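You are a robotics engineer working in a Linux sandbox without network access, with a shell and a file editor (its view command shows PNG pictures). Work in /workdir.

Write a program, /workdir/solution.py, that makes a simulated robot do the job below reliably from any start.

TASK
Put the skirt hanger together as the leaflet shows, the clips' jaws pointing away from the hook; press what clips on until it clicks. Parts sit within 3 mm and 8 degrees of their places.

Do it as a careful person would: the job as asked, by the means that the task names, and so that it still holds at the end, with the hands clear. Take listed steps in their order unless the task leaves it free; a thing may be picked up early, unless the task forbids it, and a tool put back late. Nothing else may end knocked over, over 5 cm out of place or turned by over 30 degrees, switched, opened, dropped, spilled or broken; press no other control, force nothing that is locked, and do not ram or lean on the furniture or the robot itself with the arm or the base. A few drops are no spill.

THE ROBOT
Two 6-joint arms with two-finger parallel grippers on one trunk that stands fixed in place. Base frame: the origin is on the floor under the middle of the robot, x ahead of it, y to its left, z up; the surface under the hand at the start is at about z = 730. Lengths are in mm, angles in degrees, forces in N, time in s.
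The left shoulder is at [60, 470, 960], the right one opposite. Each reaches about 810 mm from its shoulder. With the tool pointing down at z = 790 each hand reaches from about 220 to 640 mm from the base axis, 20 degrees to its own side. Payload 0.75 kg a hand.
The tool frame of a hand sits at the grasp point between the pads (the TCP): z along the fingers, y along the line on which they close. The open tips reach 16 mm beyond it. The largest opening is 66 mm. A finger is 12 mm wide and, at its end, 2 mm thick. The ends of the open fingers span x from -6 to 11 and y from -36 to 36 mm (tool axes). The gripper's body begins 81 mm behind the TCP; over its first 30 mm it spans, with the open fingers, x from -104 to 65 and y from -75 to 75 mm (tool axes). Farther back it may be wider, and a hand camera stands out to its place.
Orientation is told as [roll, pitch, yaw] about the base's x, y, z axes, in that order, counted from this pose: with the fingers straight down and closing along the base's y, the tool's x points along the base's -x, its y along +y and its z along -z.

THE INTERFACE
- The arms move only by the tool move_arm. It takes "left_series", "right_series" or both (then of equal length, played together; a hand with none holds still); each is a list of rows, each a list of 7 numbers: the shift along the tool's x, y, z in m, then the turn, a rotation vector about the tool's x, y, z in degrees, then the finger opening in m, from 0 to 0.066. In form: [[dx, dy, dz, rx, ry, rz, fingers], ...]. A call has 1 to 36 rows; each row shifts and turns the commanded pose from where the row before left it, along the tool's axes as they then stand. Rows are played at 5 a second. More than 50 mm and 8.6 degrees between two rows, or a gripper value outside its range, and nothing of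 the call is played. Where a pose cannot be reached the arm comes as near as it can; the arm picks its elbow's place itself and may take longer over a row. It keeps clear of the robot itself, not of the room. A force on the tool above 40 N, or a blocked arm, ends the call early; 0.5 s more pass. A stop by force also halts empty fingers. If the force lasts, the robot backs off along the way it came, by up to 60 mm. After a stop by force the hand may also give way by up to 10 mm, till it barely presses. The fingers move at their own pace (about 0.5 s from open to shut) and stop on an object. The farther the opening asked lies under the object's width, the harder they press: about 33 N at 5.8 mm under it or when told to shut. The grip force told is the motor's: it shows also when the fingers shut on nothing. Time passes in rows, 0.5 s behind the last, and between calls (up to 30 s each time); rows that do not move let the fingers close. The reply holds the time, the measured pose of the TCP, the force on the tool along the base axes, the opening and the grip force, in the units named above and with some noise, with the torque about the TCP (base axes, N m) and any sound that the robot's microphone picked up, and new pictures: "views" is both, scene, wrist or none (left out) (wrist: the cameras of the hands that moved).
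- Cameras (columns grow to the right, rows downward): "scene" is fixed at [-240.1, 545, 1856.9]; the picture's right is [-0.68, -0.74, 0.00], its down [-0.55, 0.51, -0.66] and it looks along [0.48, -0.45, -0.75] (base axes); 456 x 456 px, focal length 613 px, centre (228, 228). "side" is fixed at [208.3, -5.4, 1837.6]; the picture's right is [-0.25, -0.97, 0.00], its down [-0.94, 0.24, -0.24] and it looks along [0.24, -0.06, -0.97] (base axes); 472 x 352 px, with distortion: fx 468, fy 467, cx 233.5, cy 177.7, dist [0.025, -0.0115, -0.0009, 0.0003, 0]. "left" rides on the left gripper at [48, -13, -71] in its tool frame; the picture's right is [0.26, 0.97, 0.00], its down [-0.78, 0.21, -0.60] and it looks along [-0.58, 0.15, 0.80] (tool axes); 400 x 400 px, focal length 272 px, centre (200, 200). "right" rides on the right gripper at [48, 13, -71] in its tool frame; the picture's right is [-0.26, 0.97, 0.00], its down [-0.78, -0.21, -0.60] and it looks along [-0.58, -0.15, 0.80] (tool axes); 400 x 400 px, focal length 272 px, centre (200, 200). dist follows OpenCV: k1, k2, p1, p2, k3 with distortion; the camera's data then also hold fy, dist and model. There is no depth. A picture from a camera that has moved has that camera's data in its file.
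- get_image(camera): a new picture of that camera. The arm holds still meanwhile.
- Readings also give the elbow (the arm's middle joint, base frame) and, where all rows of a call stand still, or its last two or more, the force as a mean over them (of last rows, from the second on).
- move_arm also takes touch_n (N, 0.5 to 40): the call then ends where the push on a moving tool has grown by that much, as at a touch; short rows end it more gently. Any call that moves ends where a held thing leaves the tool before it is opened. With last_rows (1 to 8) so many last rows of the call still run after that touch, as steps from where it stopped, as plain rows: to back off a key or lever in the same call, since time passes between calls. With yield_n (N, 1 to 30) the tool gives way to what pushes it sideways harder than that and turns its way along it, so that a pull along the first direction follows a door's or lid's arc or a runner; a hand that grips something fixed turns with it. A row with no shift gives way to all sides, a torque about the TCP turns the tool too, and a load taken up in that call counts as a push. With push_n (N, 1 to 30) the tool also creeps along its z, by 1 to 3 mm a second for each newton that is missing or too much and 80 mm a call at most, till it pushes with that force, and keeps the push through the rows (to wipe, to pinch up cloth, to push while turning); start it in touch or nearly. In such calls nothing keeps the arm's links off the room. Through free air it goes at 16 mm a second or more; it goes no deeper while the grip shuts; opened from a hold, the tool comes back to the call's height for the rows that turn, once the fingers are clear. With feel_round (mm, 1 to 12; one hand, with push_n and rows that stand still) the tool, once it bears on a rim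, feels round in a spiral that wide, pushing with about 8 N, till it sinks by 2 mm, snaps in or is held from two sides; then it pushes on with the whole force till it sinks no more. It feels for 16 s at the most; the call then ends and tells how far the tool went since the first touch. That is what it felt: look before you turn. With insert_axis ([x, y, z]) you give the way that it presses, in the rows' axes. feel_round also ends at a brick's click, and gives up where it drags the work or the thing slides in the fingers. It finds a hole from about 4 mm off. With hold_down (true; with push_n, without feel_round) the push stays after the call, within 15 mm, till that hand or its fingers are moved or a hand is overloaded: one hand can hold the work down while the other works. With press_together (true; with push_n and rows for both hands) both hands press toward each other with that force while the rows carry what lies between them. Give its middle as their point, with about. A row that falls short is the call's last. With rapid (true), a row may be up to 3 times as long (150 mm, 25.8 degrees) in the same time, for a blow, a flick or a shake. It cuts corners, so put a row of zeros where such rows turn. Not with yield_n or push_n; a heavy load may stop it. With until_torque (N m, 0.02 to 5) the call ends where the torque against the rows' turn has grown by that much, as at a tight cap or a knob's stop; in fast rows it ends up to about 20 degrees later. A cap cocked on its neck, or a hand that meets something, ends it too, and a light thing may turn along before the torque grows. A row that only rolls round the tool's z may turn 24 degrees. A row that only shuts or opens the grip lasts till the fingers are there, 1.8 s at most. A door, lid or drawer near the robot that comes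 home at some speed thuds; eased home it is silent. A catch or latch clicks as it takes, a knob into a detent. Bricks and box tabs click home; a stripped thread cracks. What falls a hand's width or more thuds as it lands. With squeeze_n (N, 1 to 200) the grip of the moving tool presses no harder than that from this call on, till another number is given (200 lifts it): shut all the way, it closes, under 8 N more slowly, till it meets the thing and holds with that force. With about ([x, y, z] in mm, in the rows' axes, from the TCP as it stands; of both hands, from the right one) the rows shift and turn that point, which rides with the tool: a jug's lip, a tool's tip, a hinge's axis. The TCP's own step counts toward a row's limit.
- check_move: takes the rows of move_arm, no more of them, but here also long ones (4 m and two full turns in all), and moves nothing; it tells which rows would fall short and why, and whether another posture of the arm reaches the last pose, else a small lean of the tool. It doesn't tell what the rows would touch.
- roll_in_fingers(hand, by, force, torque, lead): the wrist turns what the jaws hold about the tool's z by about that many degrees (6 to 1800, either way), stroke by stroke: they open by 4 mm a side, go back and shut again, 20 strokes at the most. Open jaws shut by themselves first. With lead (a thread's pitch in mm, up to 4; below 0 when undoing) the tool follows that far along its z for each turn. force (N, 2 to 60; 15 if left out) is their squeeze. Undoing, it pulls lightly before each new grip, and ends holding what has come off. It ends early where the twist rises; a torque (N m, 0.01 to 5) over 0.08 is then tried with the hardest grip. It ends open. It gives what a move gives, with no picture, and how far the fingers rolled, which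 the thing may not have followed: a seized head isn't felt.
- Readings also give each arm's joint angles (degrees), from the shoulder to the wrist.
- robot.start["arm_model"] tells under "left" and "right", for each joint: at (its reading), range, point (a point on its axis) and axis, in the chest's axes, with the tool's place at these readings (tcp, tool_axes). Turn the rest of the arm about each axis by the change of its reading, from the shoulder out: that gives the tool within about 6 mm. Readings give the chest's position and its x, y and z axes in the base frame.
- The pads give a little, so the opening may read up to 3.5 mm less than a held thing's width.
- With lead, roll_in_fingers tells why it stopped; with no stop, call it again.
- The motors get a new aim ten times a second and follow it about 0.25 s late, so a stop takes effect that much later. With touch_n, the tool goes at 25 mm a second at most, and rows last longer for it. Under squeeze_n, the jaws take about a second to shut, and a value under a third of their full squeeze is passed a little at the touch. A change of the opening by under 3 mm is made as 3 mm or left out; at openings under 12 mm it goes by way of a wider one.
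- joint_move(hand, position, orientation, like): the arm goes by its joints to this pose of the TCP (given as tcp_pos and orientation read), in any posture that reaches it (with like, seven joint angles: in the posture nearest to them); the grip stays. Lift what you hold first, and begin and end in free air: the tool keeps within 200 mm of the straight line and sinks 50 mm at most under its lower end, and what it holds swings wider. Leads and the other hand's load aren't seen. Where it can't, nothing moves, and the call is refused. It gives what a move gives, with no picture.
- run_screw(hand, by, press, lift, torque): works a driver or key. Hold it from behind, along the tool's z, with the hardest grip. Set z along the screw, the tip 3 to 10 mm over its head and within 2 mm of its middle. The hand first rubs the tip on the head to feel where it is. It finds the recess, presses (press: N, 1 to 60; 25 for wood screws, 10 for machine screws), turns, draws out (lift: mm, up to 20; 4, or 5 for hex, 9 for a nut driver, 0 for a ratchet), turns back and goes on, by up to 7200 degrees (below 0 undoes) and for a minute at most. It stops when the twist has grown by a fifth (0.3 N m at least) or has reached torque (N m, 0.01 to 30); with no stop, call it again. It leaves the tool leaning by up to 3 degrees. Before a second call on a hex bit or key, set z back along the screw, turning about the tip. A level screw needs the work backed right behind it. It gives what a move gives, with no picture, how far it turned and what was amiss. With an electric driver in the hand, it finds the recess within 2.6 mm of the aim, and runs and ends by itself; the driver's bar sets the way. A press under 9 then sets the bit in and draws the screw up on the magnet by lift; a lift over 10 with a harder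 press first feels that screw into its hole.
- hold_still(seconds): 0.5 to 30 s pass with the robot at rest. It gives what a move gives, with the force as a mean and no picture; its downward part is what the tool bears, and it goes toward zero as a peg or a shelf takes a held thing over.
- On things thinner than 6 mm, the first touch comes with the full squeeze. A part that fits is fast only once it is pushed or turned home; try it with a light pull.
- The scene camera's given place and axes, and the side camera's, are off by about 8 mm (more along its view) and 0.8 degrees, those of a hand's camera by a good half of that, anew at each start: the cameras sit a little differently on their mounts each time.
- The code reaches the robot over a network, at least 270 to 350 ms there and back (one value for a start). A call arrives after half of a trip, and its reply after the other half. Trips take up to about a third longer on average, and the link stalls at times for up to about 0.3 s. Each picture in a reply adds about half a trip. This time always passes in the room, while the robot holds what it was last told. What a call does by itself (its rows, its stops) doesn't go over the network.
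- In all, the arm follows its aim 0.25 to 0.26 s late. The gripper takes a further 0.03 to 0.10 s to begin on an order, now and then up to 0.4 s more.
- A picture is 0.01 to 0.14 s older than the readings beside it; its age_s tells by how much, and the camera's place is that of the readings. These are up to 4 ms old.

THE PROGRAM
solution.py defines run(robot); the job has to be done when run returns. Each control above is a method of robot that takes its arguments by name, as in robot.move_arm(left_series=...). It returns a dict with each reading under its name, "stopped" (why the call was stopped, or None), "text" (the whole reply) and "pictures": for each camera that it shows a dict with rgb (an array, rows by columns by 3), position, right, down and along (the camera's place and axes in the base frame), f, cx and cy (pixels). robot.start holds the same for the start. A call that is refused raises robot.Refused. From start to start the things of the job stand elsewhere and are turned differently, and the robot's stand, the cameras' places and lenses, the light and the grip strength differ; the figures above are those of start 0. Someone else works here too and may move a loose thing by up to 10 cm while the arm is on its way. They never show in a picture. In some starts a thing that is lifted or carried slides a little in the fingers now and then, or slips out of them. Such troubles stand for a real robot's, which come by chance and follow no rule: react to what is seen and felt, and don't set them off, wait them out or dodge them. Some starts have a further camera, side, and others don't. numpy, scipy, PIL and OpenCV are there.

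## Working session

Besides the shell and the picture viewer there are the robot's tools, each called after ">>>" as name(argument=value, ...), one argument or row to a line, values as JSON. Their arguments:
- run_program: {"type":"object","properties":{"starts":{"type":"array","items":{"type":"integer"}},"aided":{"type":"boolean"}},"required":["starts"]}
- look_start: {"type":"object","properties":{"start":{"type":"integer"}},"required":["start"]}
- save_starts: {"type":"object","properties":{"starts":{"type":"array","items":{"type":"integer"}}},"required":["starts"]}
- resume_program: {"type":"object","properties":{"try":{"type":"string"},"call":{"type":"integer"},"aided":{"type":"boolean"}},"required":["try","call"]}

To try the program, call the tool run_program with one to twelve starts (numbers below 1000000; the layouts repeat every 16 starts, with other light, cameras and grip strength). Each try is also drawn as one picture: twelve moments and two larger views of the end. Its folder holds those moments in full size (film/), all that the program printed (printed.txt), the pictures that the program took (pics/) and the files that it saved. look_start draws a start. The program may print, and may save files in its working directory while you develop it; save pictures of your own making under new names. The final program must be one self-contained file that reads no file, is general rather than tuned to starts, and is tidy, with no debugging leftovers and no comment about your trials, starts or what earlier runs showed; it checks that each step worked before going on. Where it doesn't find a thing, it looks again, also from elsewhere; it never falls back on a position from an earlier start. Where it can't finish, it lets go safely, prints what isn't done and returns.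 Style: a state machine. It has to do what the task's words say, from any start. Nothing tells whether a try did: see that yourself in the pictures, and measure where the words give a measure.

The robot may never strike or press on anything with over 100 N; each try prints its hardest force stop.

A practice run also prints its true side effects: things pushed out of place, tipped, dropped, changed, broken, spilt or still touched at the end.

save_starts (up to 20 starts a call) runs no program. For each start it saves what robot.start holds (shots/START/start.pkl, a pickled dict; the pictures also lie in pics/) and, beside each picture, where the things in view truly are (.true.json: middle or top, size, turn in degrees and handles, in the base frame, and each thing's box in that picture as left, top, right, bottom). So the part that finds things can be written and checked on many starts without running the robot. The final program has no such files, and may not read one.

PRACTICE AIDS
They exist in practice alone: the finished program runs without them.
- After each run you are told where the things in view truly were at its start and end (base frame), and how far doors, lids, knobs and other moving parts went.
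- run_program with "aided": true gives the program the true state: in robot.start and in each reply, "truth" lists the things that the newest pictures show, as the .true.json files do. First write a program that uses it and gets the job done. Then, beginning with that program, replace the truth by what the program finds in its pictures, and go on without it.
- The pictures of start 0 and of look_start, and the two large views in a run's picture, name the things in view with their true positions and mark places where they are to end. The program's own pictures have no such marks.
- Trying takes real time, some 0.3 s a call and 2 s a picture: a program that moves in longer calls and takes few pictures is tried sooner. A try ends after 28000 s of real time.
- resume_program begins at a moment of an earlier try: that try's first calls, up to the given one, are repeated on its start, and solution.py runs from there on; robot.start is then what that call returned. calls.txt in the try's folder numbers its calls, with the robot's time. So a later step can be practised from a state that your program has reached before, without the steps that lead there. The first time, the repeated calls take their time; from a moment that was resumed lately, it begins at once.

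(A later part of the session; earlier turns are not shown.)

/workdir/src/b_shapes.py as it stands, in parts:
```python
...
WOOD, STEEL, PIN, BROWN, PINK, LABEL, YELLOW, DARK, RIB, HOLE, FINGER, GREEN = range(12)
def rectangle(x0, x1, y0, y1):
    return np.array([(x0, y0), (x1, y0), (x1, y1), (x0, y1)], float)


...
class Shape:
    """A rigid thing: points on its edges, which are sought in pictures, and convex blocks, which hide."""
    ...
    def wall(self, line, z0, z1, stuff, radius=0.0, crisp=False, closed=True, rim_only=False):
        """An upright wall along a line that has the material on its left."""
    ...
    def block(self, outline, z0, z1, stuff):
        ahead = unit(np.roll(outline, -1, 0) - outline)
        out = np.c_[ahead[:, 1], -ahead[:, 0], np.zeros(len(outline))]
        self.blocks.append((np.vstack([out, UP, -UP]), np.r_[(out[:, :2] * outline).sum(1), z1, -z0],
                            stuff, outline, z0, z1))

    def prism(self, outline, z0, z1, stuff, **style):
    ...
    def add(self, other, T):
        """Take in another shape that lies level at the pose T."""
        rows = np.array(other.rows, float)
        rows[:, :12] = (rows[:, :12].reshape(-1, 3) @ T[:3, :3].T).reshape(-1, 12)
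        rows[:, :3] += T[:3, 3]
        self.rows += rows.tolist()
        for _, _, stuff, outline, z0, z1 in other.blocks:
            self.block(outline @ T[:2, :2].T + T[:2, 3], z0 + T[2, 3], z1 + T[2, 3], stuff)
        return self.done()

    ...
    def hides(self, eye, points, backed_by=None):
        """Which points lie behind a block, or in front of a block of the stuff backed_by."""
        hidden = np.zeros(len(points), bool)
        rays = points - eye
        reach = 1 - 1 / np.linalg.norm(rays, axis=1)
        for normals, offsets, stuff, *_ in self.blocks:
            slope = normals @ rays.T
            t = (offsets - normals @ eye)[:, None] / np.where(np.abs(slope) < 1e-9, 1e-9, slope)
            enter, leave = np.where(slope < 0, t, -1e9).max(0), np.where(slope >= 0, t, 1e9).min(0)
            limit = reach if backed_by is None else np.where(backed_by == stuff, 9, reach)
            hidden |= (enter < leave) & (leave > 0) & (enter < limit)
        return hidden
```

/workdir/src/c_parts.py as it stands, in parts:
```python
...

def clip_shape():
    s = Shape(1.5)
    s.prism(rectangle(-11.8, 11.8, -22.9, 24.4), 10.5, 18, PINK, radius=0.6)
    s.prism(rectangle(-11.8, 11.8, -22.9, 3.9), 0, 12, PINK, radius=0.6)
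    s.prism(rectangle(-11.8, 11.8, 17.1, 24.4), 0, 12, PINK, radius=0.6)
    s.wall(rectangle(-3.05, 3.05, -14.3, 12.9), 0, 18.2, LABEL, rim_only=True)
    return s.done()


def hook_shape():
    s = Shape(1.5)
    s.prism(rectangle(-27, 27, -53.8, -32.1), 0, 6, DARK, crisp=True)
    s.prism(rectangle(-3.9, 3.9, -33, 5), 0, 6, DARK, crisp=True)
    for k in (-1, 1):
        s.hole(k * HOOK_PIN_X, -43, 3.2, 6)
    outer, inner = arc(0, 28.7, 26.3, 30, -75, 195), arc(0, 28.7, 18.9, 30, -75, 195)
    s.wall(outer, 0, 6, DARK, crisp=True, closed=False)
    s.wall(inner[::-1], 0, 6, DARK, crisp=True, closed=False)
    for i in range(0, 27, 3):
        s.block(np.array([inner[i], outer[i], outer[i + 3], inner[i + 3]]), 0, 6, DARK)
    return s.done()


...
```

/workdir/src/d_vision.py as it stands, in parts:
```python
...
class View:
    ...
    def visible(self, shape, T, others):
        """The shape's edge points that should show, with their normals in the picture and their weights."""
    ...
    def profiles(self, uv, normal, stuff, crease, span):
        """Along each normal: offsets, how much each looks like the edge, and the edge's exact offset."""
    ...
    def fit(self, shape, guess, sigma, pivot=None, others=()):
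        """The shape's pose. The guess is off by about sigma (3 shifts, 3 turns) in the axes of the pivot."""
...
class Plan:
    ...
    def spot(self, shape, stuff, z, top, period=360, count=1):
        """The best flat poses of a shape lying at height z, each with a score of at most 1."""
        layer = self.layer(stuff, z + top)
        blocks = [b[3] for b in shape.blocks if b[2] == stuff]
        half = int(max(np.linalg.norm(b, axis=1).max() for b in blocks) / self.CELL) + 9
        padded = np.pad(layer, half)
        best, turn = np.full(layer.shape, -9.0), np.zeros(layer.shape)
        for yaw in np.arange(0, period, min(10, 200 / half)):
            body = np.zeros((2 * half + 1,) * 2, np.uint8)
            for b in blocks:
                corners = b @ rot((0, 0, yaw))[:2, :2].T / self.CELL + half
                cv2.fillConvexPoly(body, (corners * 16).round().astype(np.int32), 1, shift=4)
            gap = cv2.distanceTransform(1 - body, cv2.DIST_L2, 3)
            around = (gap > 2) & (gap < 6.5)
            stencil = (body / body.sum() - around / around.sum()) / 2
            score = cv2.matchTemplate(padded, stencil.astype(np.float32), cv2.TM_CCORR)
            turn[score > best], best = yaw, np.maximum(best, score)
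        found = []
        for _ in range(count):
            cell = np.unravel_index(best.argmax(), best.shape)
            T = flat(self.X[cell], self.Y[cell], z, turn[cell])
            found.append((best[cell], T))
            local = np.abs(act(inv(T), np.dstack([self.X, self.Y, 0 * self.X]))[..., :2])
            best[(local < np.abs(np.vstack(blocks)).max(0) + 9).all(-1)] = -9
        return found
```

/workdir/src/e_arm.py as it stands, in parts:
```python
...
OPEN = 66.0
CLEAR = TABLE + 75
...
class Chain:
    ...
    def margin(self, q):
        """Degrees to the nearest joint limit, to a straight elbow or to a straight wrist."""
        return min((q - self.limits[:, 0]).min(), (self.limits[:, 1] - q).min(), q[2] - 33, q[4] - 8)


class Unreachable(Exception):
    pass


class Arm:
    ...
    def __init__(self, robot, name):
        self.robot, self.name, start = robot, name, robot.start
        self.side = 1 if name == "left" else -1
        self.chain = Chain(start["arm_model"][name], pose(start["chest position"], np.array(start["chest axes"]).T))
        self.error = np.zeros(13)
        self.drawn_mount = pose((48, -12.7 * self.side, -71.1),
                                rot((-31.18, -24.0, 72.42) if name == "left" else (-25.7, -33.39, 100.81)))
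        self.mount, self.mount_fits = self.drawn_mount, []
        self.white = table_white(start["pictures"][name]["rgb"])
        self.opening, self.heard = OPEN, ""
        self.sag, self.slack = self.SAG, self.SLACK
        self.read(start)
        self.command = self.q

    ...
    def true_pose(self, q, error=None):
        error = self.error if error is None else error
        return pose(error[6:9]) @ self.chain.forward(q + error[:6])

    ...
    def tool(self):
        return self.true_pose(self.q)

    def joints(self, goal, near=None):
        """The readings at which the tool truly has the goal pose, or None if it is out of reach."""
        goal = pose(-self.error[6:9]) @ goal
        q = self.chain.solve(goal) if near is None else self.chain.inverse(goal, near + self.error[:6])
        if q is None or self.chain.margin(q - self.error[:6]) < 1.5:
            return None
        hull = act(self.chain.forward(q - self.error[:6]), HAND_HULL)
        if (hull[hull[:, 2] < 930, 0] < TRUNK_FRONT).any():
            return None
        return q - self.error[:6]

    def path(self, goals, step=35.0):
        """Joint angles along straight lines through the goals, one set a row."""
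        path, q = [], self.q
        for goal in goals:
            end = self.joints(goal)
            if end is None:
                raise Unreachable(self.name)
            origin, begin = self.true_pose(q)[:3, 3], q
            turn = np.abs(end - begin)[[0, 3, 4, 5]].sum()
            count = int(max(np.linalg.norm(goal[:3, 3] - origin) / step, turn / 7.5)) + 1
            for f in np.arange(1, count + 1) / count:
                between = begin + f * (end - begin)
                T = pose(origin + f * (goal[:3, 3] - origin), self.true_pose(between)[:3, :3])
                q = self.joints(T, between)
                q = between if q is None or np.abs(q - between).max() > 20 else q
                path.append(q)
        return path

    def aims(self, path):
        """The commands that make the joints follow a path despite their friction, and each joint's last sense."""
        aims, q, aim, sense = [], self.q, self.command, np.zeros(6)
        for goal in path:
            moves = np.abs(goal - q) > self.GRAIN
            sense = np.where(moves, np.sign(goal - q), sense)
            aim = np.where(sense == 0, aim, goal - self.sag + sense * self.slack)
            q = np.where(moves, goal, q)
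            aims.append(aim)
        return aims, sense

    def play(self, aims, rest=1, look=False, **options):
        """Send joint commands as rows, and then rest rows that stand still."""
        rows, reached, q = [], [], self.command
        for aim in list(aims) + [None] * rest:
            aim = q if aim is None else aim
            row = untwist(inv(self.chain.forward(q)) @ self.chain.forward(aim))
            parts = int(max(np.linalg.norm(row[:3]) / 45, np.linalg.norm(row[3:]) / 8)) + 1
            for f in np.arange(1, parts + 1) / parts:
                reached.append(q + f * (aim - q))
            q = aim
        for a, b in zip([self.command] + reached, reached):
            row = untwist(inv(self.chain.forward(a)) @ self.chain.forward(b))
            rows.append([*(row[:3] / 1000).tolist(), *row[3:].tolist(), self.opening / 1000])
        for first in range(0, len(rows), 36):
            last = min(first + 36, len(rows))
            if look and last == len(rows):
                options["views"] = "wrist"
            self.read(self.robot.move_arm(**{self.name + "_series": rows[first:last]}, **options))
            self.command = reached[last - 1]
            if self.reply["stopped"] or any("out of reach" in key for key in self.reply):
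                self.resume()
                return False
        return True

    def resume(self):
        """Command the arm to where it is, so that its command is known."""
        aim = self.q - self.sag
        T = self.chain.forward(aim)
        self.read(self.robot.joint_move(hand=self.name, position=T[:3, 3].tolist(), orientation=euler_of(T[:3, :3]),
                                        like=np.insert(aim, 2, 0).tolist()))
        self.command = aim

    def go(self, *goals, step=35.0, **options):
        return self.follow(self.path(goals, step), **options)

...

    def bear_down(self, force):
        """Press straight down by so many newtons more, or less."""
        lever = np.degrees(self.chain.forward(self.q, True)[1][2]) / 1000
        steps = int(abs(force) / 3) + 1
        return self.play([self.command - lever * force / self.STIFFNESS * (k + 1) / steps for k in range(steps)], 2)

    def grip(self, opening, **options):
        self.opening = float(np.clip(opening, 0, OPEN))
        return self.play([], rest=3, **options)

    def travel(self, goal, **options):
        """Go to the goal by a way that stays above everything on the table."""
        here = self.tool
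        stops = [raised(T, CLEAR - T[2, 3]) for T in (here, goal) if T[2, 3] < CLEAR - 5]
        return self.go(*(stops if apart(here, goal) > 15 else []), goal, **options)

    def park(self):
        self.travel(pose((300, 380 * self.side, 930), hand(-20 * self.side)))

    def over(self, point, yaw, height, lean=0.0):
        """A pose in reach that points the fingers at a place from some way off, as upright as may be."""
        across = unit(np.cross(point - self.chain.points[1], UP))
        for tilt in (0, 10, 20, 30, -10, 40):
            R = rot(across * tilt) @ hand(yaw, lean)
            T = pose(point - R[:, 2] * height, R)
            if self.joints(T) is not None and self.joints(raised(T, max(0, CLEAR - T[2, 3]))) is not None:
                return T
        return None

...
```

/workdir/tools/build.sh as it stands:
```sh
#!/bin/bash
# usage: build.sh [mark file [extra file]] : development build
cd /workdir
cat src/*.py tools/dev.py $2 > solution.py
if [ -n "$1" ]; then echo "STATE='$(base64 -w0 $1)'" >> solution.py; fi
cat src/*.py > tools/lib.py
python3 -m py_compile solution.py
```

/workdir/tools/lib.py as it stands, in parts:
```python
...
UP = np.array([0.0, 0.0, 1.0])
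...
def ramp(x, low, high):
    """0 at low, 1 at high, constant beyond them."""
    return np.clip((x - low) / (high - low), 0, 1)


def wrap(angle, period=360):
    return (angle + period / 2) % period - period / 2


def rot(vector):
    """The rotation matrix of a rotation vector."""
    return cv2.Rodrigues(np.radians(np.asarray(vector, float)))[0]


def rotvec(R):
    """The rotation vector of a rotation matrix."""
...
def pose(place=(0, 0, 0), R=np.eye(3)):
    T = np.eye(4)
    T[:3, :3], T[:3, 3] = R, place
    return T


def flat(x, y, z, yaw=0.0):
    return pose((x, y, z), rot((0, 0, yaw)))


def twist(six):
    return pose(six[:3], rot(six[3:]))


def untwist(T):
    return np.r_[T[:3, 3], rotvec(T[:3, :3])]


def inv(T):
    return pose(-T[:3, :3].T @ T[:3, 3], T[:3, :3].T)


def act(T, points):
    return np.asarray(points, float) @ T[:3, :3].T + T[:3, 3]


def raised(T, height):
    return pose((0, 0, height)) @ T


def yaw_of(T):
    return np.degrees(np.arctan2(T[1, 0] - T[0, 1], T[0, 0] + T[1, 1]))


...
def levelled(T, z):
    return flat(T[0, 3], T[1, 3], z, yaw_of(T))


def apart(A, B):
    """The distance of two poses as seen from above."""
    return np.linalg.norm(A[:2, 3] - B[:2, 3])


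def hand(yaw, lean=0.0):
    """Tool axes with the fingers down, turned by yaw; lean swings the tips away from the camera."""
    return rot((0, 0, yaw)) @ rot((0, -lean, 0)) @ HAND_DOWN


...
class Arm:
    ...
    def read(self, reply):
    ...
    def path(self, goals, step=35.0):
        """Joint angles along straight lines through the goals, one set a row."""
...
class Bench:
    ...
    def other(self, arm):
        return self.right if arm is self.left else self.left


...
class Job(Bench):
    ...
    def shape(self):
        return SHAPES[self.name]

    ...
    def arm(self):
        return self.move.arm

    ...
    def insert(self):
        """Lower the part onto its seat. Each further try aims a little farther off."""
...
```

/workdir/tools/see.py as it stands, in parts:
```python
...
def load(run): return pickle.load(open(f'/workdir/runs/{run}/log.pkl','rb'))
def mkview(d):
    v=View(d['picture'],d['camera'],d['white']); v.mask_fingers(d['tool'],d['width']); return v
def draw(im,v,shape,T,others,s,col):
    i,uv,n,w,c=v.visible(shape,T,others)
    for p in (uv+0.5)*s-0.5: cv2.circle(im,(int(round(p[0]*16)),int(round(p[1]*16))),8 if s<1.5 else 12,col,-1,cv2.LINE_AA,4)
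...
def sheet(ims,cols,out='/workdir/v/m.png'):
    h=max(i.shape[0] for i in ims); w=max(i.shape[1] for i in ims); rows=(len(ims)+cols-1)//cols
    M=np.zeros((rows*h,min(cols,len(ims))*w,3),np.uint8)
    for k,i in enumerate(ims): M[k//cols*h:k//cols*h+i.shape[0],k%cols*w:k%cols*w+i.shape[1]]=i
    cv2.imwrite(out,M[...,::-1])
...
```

View /workdir/start0/pics/000_scene.png

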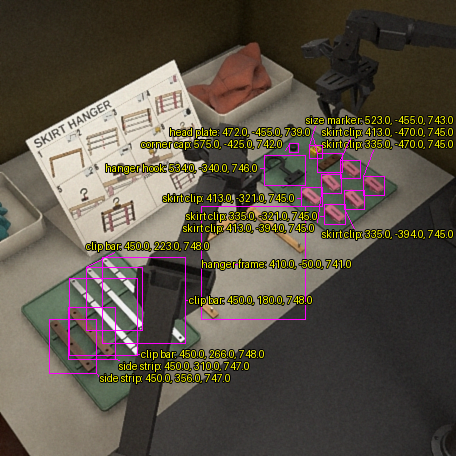

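```bash
cd /workdir && python3 - <<'E'
import json
t=json.load(open('shots/0/pics/000_scene.true.json'))
t=t['things'] if isinstance(t,dict) else t
for x in t: print({k:v for k,v in x.items() if k not in('box',)})
E
ls v/ | head -50; ls runs/005* runs/005*/pics | head -60
```

```text
{'name': 'hanger frame', 'centre': [410.0, -50.0, 741.0], 'size': [292.0, 197.0, 22.0], 'yaw': -90.0, 'tilt': 0, 'foot_top_z': [730.0, 751.0]}
{'name': 'clip bar', 'centre': [450.0, 180.0, 748.0], 'size': [288.0, 12.0, 10.0], 'yaw': 0.0, 'tilt': 0, 'foot_top_z': [743.0, 753.0]}
{'name': 'clip bar', 'centre': [450.0, 223.0, 748.0], 'size': [288.0, 12.0, 10.0], 'yaw': 0.0, 'tilt': 0, 'foot_top_z': [743.0, 753.0]}
{'name': 'clip bar', 'centre': [450.0, 266.0, 748.0], 'size': [288.0, 12.0, 10.0], 'yaw': 0.0, 'tilt': 0, 'foot_top_z': [743.0, 753.0]}
{'name': 'side strip', 'centre': [450.0, 310.0, 747.0], 'size': [18.0, 148.0, 9.0], 'yaw': -90.0, 'tilt': 0, 'foot_top_z': [743.0, 752.0]}
{'name': 'side strip', 'centre': [450.0, 356.0, 747.0], 'size': [18.0, 148.0, 9.0], 'yaw': -90.0, 'tilt': 0, 'foot_top_z': [743.0, 752.0]}
{'name': 'skirt clip', 'centre': [335.0, -321.0, 745.0], 'size': [24.0, 48.0, 20.0], 'yaw': -86.0, 'tilt': 0, 'foot_top_z': [735.0, 755.0]}
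{'name': 'skirt clip', 'centre': [335.0, -394.0, 745.0], 'size': [24.0, 48.0, 20.0], 'yaw': -95.0, 'tilt': 0, 'foot_top_z': [735.0, 755.0]}
{'name': 'skirt clip', 'centre': [335.0, -470.0, 745.0], 'size': [24.0, 48.0, 20.0], 'yaw': -88.0, 'tilt': 0, 'foot_top_z': [735.0, 755.0]}
{'name': 'skirt clip', 'centre': [413.0, -321.0, 745.0], 'size': [24.0, 48.0, 20.0], 'yaw': -86.0, 'tilt': 0, 'foot_top_z': [735.0, 755.0]}
{'name': 'skirt clip', 'centre': [413.0, -394.0, 745.0], 'size': [24.0, 48.0, 20.0], 'yaw': -95.0, 'tilt': 0, 'foot_top_z': [735.0, 755.0]}
{'name': 'skirt clip', 'centre': [413.0, -470.0, 745.0], 'size': [24.0, 48.0, 20.0], 'yaw': -88.0, 'tilt': 0, 'foot_top_z': [735.0, 755.0]}
{'name': 'hanger hook', 'centre': [534.0, -340.0, 746.0], 'size': [56.0, 111.0, 8.0], 'yaw': -90.0, 'tilt': 0, 'foot_top_z': [742.0, 750.0]}
{'name': 'head plate', 'centre': [472.0, -455.0, 739.0], 'size': [72.0, 24.0, 9.0], 'yaw': -90.0, 'tilt': 0, 'foot_top_z': [735.0, 744.0]}
{'name': 'size marker', 'centre': [523.0, -455.0, 743.0], 'size': [26.0, 22.0, 17.0], 'yaw': -90.0, 'tilt': 0, 'foot_top_z': [735.0, 752.0]}
{'name': 'corner cap', 'centre': [575.0, -425.0, 742.0], 'size': [22.0, 22.0, 14.0], 'yaw': 0.0, 'tilt': 0, 'foot_top_z': [735.0, 749.0]}
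a.png
b.png
m.png
runs/005_start0:
calls.txt
film
film.png
log.pkl
pics
printed.txt
solution.py

runs/005_start0/pics:
000_left.json
000_left.png
000_right.json
000_right.png
000_scene.json
000_scene.png
000_side.json
000_side.png
002_left.json
002_left.png
004_left.json
004_left.png
005_left.json
005_left.png
006_left.json
006_left.png
008_left.json
008_left.png
009_left.json
009_left.png
011_left.json
011_left.png
012_left.json
012_left.png
015_right.json
015_right.png
017_right.json
017_right.png
018_right.json
018_right.png
020_right.json
020_right.png
021_right.json
021_right.png
023_right.json
023_right.png
024_right.json
024_right.png
026_right.json
026_right.png
027_right.json
027_right.png
029_right.json
029_right.png
031_right.json
031_right.png
033_right.json
033_right.png
```

```bash
cd /workdir && python3 - <<'E'
import sys
sys.path.insert(0,'tools')
from see import *
calls,DATA,V,F=load('024_start0')
ims=[]
for n in (240,246,248,256):
    d=[d for d in V if d['n']==n]
    if not d: print('no',n); continue
    im=d[0]['picture']['rgb']
    ims.append(cv2.resize(im[60:360,40:340],None,fx=2,fy=2,interpolation=cv2.INTER_CUBIC))
print(sorted(set(d['n'] for d in V if d['n']>236))[:12])
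sheet(ims,2)
E
```

```text
no 256
[238, 240, 246, 248, 258, 265, 271, 278, 284, 290, 299, 304]
```

View /workdir/v/m.png

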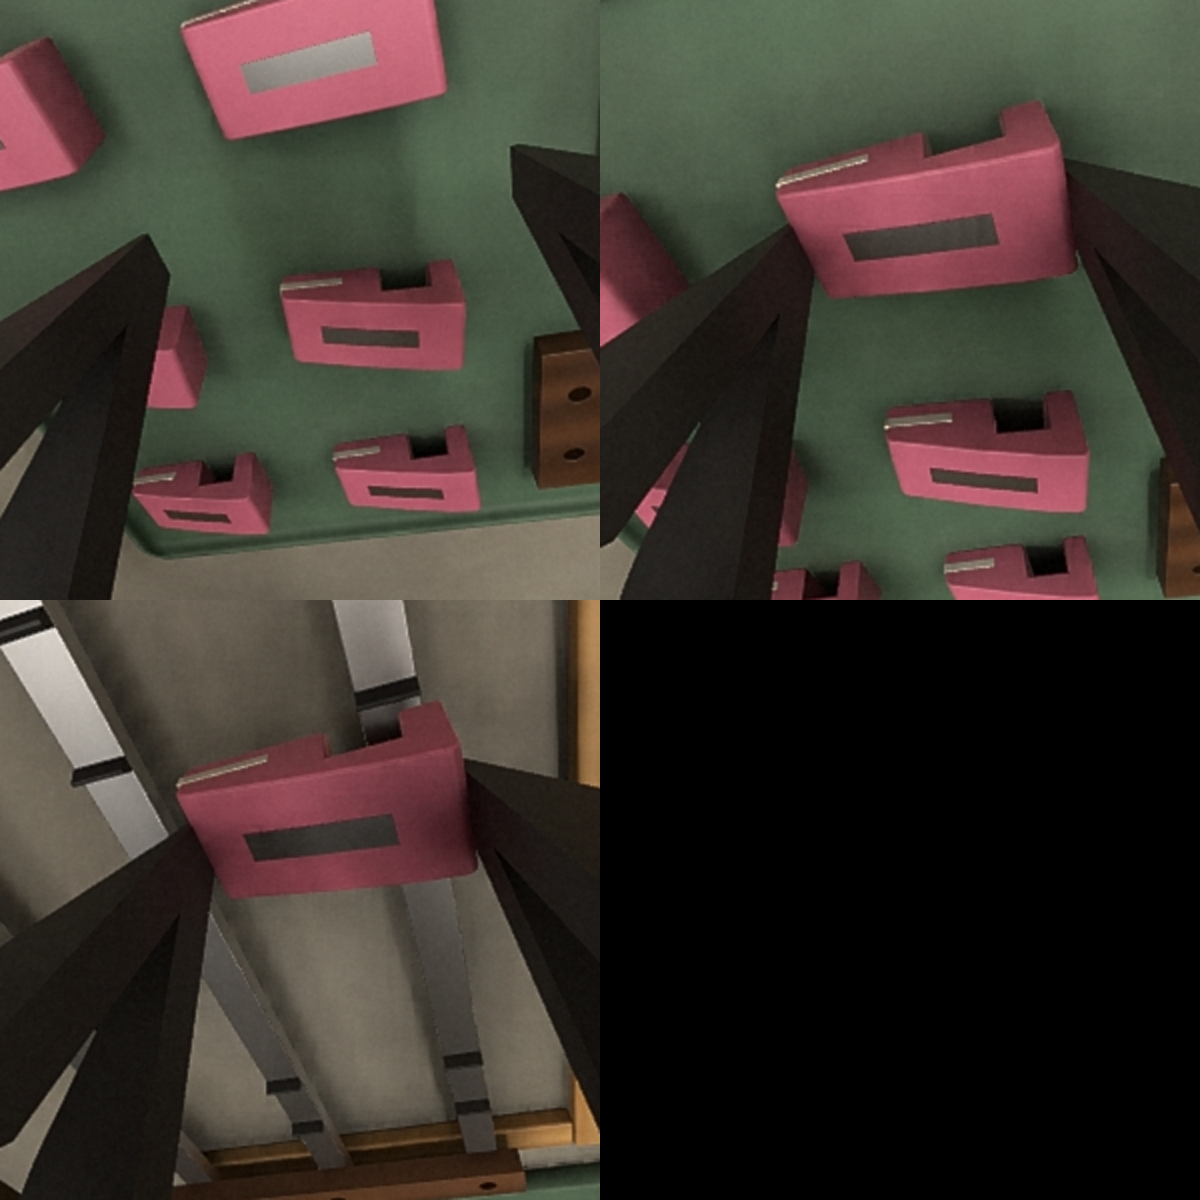

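```bash
cd /workdir && python3 - <<'E'
import re
s=open('src/b_shapes.py').read()
s=s.replace('''        self.blocks.append((np.vstack([out, UP, -UP]), np.r_[(out[:, :2] * outline).sum(1), z1, -z0],
                            stuff, outline, z0, z1))
''','''        corners = np.array([(x, y, z) for x, y in outline for z in (z0, z1)])
        self.blocks.append((np.vstack([out, UP, -UP]), np.r_[(out[:, :2] * outline).sum(1), z1, -z0], stuff, corners))
''')
s=s.replace('''        """Take in another shape that lies level at the pose T."""''','''        """Take in another shape at the pose T."""''')
s=s.replace('''        for _, _, stuff, outline, z0, z1 in other.blocks:
            self.block(outline @ T[:2, :2].T + T[:2, 3], z0 + T[2, 3], z1 + T[2, 3], stuff)
''','''        for normals, offsets, stuff, corners in other.blocks:
            normals = normals @ T[:3, :3].T
            self.blocks.append((normals, offsets + normals @ T[:3, 3], stuff, act(T, corners)))
''')
s=s.replace("for normals, offsets, stuff, *_ in self.blocks:","for normals, offsets, stuff, _ in self.blocks:")
open('src/b_shapes.py','w').write(s)
s=open('src/d_vision.py').read()
s=s.replace("blocks = [b[3] for b in shape.blocks if b[2] == stuff]","blocks = [corners[:, :2] for _, _, made_of, corners in shape.blocks if made_of == stuff]")
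s=s.replace("cv2.fillConvexPoly(body, (corners * 16).round().astype(np.int32), 1, shift=4)","cv2.fillConvexPoly(body, cv2.convexHull((corners * 16).round().astype(np.int32)), 1, shift=4)")
open('src/d_vision.py','w').write(s)
E
tools/build.sh
cat > tools/clipfit.py <<'E'
import sys
sys.path.insert(0,'/workdir/tools')
from see import *
def clip(p):
    side=Shape(1.5); w=p['w']; a,b,d=10.5-p['sw'],10.5+p['sw'],p['d']
    line=np.array([(p['y0'],0),(a,0),(a,d),(b,d),(b,0),(p['y1'],0),(p['y1'],p['h1']),(p['yk'],p['hk']),(p['y0'],p['h0'])])
    side.wall(line,-w,w,PINK,radius=p['r'])
    top=lambda y:np.interp(y,[p['y0'],p['yk'],p['y1']],[p['h0'],p['hk'],p['h1']])
    side.block(np.array([(p['y0'],0),(a,0),(a,top(a)),(p['y0'],p['h0'])]),-w,w,PINK)
    side.block(np.array([(b,0),(p['y1'],0),(p['y1'],p['h1']),(b,top(b))]),-w,w,PINK)
    side.block(np.array([(a-3,d),(p['y1'],d),(p['y1'],p['h1']),(p['yk'],p['hk']),(a-3,top(a-3))]),-w,w,PINK)
    s=Shape(1.5).add(side,pose(R=np.array([[0,0,1.],[1,0,0],[0,1,0]])))
    lab=Shape(1.5); lab.wall(rectangle(-p['lw'],p['lw'],p['l0'],p['l1']),0,0,LABEL,rim_only=True)
    return s.add(lab,pose((0,0,p['lz']),rot((p['la'],0,0))))
def score(v,shape,T):
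    i,uv,n,w,c=v.visible(shape,T,())
    off,sc,ex=v.profiles(uv,n,shape.stuff[i],c,3)
    pick=(np.arange(len(i)),(sc*np.exp(-0.5*(off/2)**2)).argmax(1))
    return (w*ramp(sc[pick],.05,.4)*np.exp(-0.5*(ex[pick]/0.8)**2)).sum()/w.sum()
if __name__=='__main__':
    p=dict(w=11.8,sw=6.4,d=10.8,y0=-22.9,y1=24.4,h0=11,hk=17.8,yk=15,h1=18.5,r=0.7,lw=3.05,l0=-14.3,l1=13,lz=15.6,la=10.5)
    calls,DATA,V,F=load('024_start0')
    inst=[]
    sh=clip(p)
    for d in V:
        if d['arm']!='right' or d['n'] not in (240,246): continue
        v=mkview(d)
        for x,y,yaw in [(335,-321,-86),(335,-394,-95),(335,-470,-88),(413,-321,-86),(413,-394,-95),(413,-470,-88)]:
            f=v.fit(sh,flat(x-4,y+7,735,yaw-1),(4,4,1,.3,.3,2))
            print(d['n'],x,y,round(f.seen),round(f.share,2),untwist(f.pose))
            if f.share>.5 and f.seen>40 and not any(q[2]==(d['n'],x,y) for q in inst): inst.append([v,f.pose,(d['n'],x,y),d])
    for it in range(5):
        for k in p:
            st=(0.4 if it<2 else .2)*(5 if k=='yk' else 2 if k=='la' else 1)
            best=None
            for dd in (0,-st,st,-2*st,2*st):
                q=dict(p); q[k]+=dd
                if q['r']<0: continue
                sh=clip(q); m=np.mean([score(v,sh,T) for v,T,_,_ in inst])
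                if best is None or m>best[0]+1e-4: best=(m,q)
            p=best[1]
        sh=clip(p)
        for q in inst: 
            f=q[0].fit(sh,levelled(q[1],735),(1,1,1,.3,.3,1)); q[1]=f.pose; q.append(f.share); del q[4:]
        print(round(best[0],3),{k:round(x,2) for k,x in p.items()})
    print([ (q[2],np.round(untwist(q[1]),1).tolist()) for q in inst])
    ims={}
    for v,T,key,d in inst:
        im=ims.setdefault(key[0],cv2.resize(d['picture']['rgb'],None,fx=2.4,fy=2.4,interpolation=cv2.INTER_CUBIC).copy())
        draw(im,v,sh,T,(),2.4,(0,255,0))
    sheet(list(ims.values()),2)
E
time python3 tools/clipfit.py
```

```text
240 335 -321 104 0.97 [ 331.11 -313.98  736.68    0.2     0.01  -85.76]
240 335 -394 27 0.82 [ 330.73 -388.12  735.23    0.02   -0.02  -96.34]
240 335 -470 88 0.71 [ 331.62 -463.64  735.65    0.     -0.11  -90.71]
240 413 -321 177 0.84 [ 407.97 -313.99  735.41    0.14   -0.12  -86.05]
240 413 -394 130 0.83 [ 408.35 -386.64  736.47   -0.06   -0.14  -96.55]
240 413 -470 102 0.76 [ 408.63 -463.3   736.04   -0.05   -0.12  -90.89]
246 335 -321 62 0.94 [ 331.33 -313.71  736.5     0.04   -0.05  -85.86]
246 335 -394 15 0.89 [ 330.92 -387.25  735.03    0.01   -0.02  -96.07]
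246 335 -470 74 0.58 [ 331.84 -462.04  736.32   -0.02   -0.13  -89.56]
246 413 -321 168 0.85 [ 409.18 -313.49  737.41    0.13   -0.28  -87.72]
246 413 -394 144 0.75 [ 408.08 -386.68  736.34   -0.08   -0.24  -97.87]
246 413 -470 110 0.6 [ 408.41 -463.13  736.23    0.03   -0.19  -91.27]
246 335 -321 62 0.94 [ 331.33 -313.71  736.5     0.04   -0.05  -85.86]
246 335 -394 15 0.89 [ 330.92 -387.25  735.03    0.01   -0.02  -96.07]
246 335 -470 74 0.58 [ 331.84 -462.04  736.32   -0.02   -0.13  -89.56]
246 413 -321 168 0.85 [ 409.18 -313.49  737.41    0.13   -0.28  -87.72]
246 413 -394 144 0.75 [ 408.08 -386.68  736.34   -0.08   -0.24  -97.87]
246 413 -470 110 0.6 [ 408.41 -463.13  736.23    0.03   -0.19  -91.27]
0.751 {'w': 11.8, 'sw': 6.4, 'd': 10.4, 'y0': -22.9, 'y1': 24.4, 'h0': 11, 'hk': 18.2, 'yk': 17.0, 'h1': 18.5, 'r': 0.7, 'lw': 3.05, 'l0': -13.5, 'l1': 12.6, 'lz': 15.6, 'la': 10.5}
0.756 {'w': 11.8, 'sw': 6.4, 'd': 10.0, 'y0': -22.9, 'y1': 24.4, 'h0': 11, 'hk': 18.6, 'yk': 17.0, 'h1': 18.5, 'r': 0.7, 'lw': 3.05, 'l0': -13.1, 'l1': 12.6, 'lz': 15.6, 'la': 10.5}
0.769 {'w': 11.8, 'sw': 6.2, 'd': 10.0, 'y0': -22.7, 'y1': 24.4, 'h0': 11, 'hk': 18.6, 'yk': 17.0, 'h1': 18.7, 'r': 0.7, 'lw': 3.05, 'l0': -13.5, 'l1': 12.6, 'lz': 15.6, 'la': 10.5}
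0.774 {'w': 11.8, 'sw': 6.4, 'd': 10.0, 'y0': -22.7, 'y1': 24.4, 'h0': 11, 'hk': 18.6, 'yk': 17.0, 'h1': 18.7, 'r': 0.7, 'lw': 3.05, 'l0': -13.5, 'l1': 12.6, 'lz': 15.6, 'la': 10.5}
0.775 {'w': 11.8, 'sw': 6.4, 'd': 10.0, 'y0': -22.5, 'y1': 24.4, 'h0': 11, 'hk': 18.6, 'yk': 17.0, 'h1': 18.7, 'r': 0.7, 'lw': 3.05, 'l0': -13.5, 'l1': 12.6, 'lz': 15.6, 'la': 10.5}
[((240, 335, -321), [330.9, -314.1, 736.2, 0.2, 0.1, -85.7]), ((240, 335, -470), [331.5, -464.2, 735.3, -0.0, -0.0, -90.6]), ((240, 413, -321), [407.8, -313.7, 736.2, 0.3, 0.1, -85.5]), ((240, 413, -394), [408.3, -386.5, 736.5, 0.0, -0.1, -96.1]), ((240, 413, -470), [408.6, -463.5, 735.9, -0.1, -0.0, -90.8]), ((246, 335, -321), [331.2, -313.9, 736.2, 0.1, -0.0, -85.8]), ((246, 335, -470), [331.7, -462.4, 736.0, -0.0, -0.0, -88.9]), ((246, 413, -321), [409.3, -314.0, 736.5, 0.2, 0.1, -88.1]), ((246, 413, -394), [408.2, -386.6, 736.3, 0.0, -0.1, -96.8]), ((246, 413, -470), [408.2, -463.7, 735.8, 0.0, -0.0, -92.1])]
real	0m9.419s
user	0m11.150s
sys	0m0.088s
```

View /workdir/v/m.png

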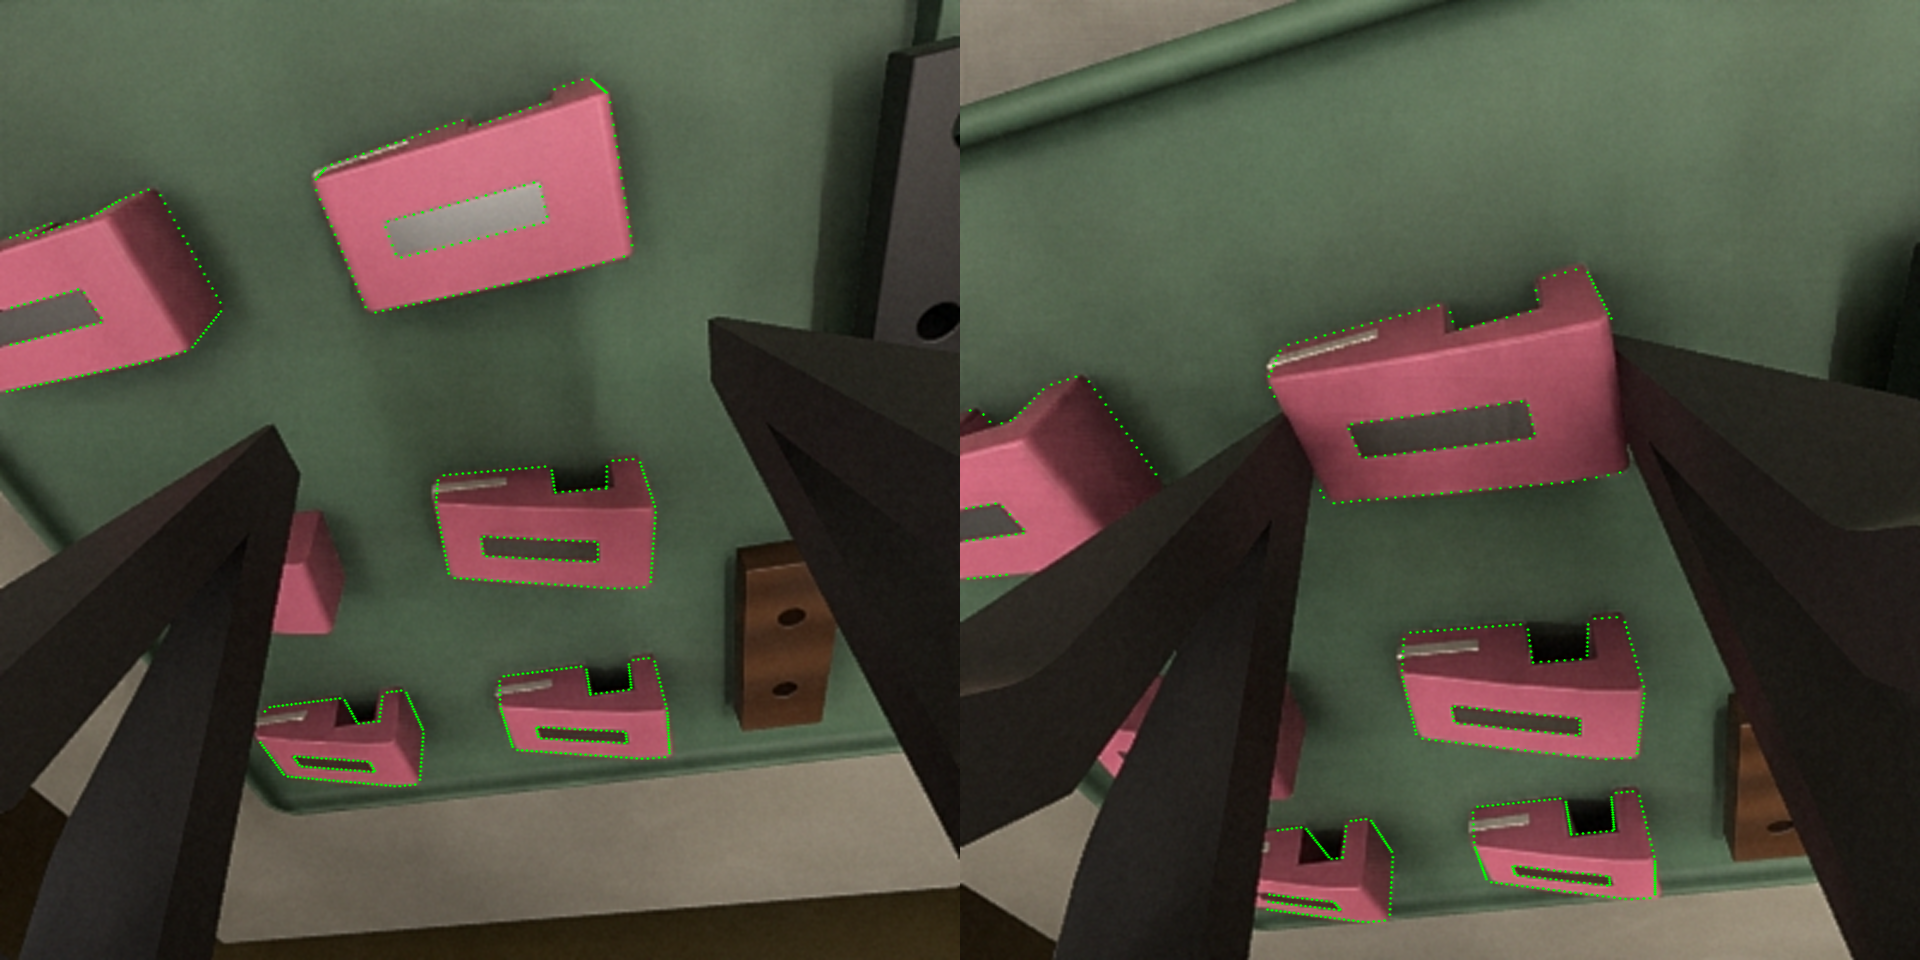

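```bash
cd /workdir && python3 - <<'E'
s=open('src/c_parts.py').read()
a=s.index('def clip_shape'); b=s.index('def hook_shape')
s=s[:a]+'''def clip_shape():
    """A wedge with the jaws at its thin end (-y) and the slot for the bar under its thick end."""
    profile = np.array([(-22.6, 0), (4.1, 0), (4.1, 10.1), (16.9, 10.1), (16.9, 0), (24.4, 0), (24.4, 18.7),
                        (17, 18.6), (-22.6, 11), (-5, 10.1), (24.4, 10.1), (4.1, 16.1), (-5, 14.4)])
    body, spring = Shape(1.5), Shape(1.5)
    body.wall(profile[:9], -11.8, 11.8, PINK, radius=0.7)
    for corners in ([0, 1, 11, 8], [4, 5, 6, 7], [9, 10, 6, 7, 12]):
        body.block(profile[corners], -11.8, 11.8, PINK)
    spring.wall(rectangle(-3.05, 3.05, -13.5, 12.6), 0, 0, LABEL, rim_only=True)
    return Shape().add(body, pose(R=np.eye(3)[[2, 0, 1]])).add(spring, twist((0, 0, 15.6, 10.5, 0, 0)))


'''+s[b:]
open('src/c_parts.py','w').write(s)

s=open('src/e_arm.py').read()
s=s.replace('''class Unreachable(Exception):
    pass
''','''class Setback(Exception):
    """A move was stopped, or is out of reach."""
''')
a=s.index('    def path(self'); b=s.index('    def aims(self')
s=s[:a]+'''    def line(self, begin, goal, step=35.0, level=False):
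        """Joint angles along a straight line, one set a row, or None. If level, what is held does not tilt on the way."""
        end = self.joints(goal)
        if end is None:
            return None
        origin = self.true_pose(begin)
        turn = np.abs(end - begin)[[0, 3, 4, 5]].sum()
        count = int(max(np.linalg.norm((goal - origin)[:3, 3]) / step, turn / 7.5)) + 1
        parts = np.arange(1, count + 1) / count
        axes = [self.true_pose(begin + f * (end - begin))[:3, :3] for f in parts]
        if level:
            swing = sum(yaw_of(b @ a.T) for a, b in zip([origin[:3, :3]] + axes, axes))
            swing += wrap(yaw_of(goal @ inv(origin)) - swing)
            rest = rotvec(origin[:3, :3].T @ rot(-UP * swing) @ goal[:3, :3])
            axes = [rot(UP * swing * f) @ origin[:3, :3] @ rot(rest * f) for f in parts]
        line = [begin]
        for f, R in zip(parts, axes):
            near = line[-1] if level else begin + f * (end - begin)
            q = self.joints(pose(origin[:3, 3] + f * (goal - origin)[:3, 3], R), near, -2)
            strays = q is None or np.abs(q - near).max() > 20
            if strays and level:
                return None
            line.append(near if strays else q)
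        return line[1:]

'''+s[b:]
s=s.replace('''    def joints(self, goal, near=None):''','''    def joints(self, goal, near=None, margin=1.5):''')
s=s.replace("self.chain.margin(q - self.error[:6]) < 1.5:","self.chain.margin(q - self.error[:6]) < margin:")
s=s.replace('''                self.resume()
                return False
        return True
''','''                self.resume()
                raise Setback
''')
a=s.index('    def go(self'); b=s.index('    def bear_down')
s=s[:a]+'''    def go(self, *goals, step=35.0, free=True, **options):
        """Go through the goals. In free air, what the joints fall short by tells how they sag and rub."""
        path = [self.q]
        for goal in goals:
            line = self.line(path[-1], goal, step, self.laden)
            if line is None:
                raise Setback
            path += line
        aims, sense = self.aims(path[1:])
        self.play(aims, **options)
        if free:
            miss = np.clip(self.q - path[-1], -1, 1) * np.abs(sense)
            self.sag = self.sag + 0.5 * miss
            self.slack = np.clip(self.slack - 0.3 * sense * miss, 0.3 * self.SLACK, 2.5 * self.SLACK)

    def settle(self, goal, within=1.0, tries=3, **options):
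        """Go to the goal, and again while the hand has come to rest too far off it."""
        self.go(goal, step=8, **options)
        for _ in range(tries - 1):
            if np.linalg.norm((self.tool - goal)[:3, 3] * (1, 1, 0.7)) > within:
                self.go(goal, **options)

    def lift(self, height, **options):
        self.go(raised(self.tool, height), step=6, free=False, **options)

'''+s[b:]
s=s.replace("        return self.play([self.command - lever","        self.play([self.command - lever")
s=s.replace("        return self.play([], rest=3, **options)","        self.play([], rest=3, **options)")
a=s.index('    def travel(self'); b=s.index('    def over(self')
s=s[:a]+'''    def travel(self, goal, **options):
        """Go to the goal by a way that stays above everything on the table."""
        if goal is None:
            raise Setback
        here = self.tool
        stops = [raised(T, CLEAR - T[2, 3]) for T in (here, goal) if T[2, 3] < CLEAR - 5]
        self.go(*(stops if apart(here, goal) > 15 else []), goal, **options)

    def park(self):
        """Make way for the other arm."""
        goal = pose((300, 380 * self.side, 930), hand(-20 * self.side))
        if self.laden:
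            goal = pose((400, 400 * self.side, CLEAR + 20), self.tool[:3, :3])
        if apart(self.tool, goal) > 25:
            self.travel(goal)

'''+s[b:]
s=s.replace('''self.opening, self.heard = OPEN, ""''','''self.opening, self.laden, self.heard = OPEN, False, ""''')
open('src/e_arm.py','w').write(s)
E
grep -n "joints(way\|Unreachable\|follow" src/*.py tools/dev.py
```

```text
src/e_arm.py:170:        """The commands that make the joints follow a path despite their friction, and each joint's last sense."""
src/f_bench.py:178:            q = arm.joints(way[0] @ grasp)
src/f_bench.py:184:                q = arm.joints(way[reached % len(way)] @ grasp, q)
tools/dev.py:55:_follow=Arm.follow
tools/dev.py:56:def _spy_follow(self,path,**kw):
tools/dev.py:57:    q0=self.q; r=_follow(self,path,**kw)
tools/dev.py:60:Arm.follow=_spy_follow
```

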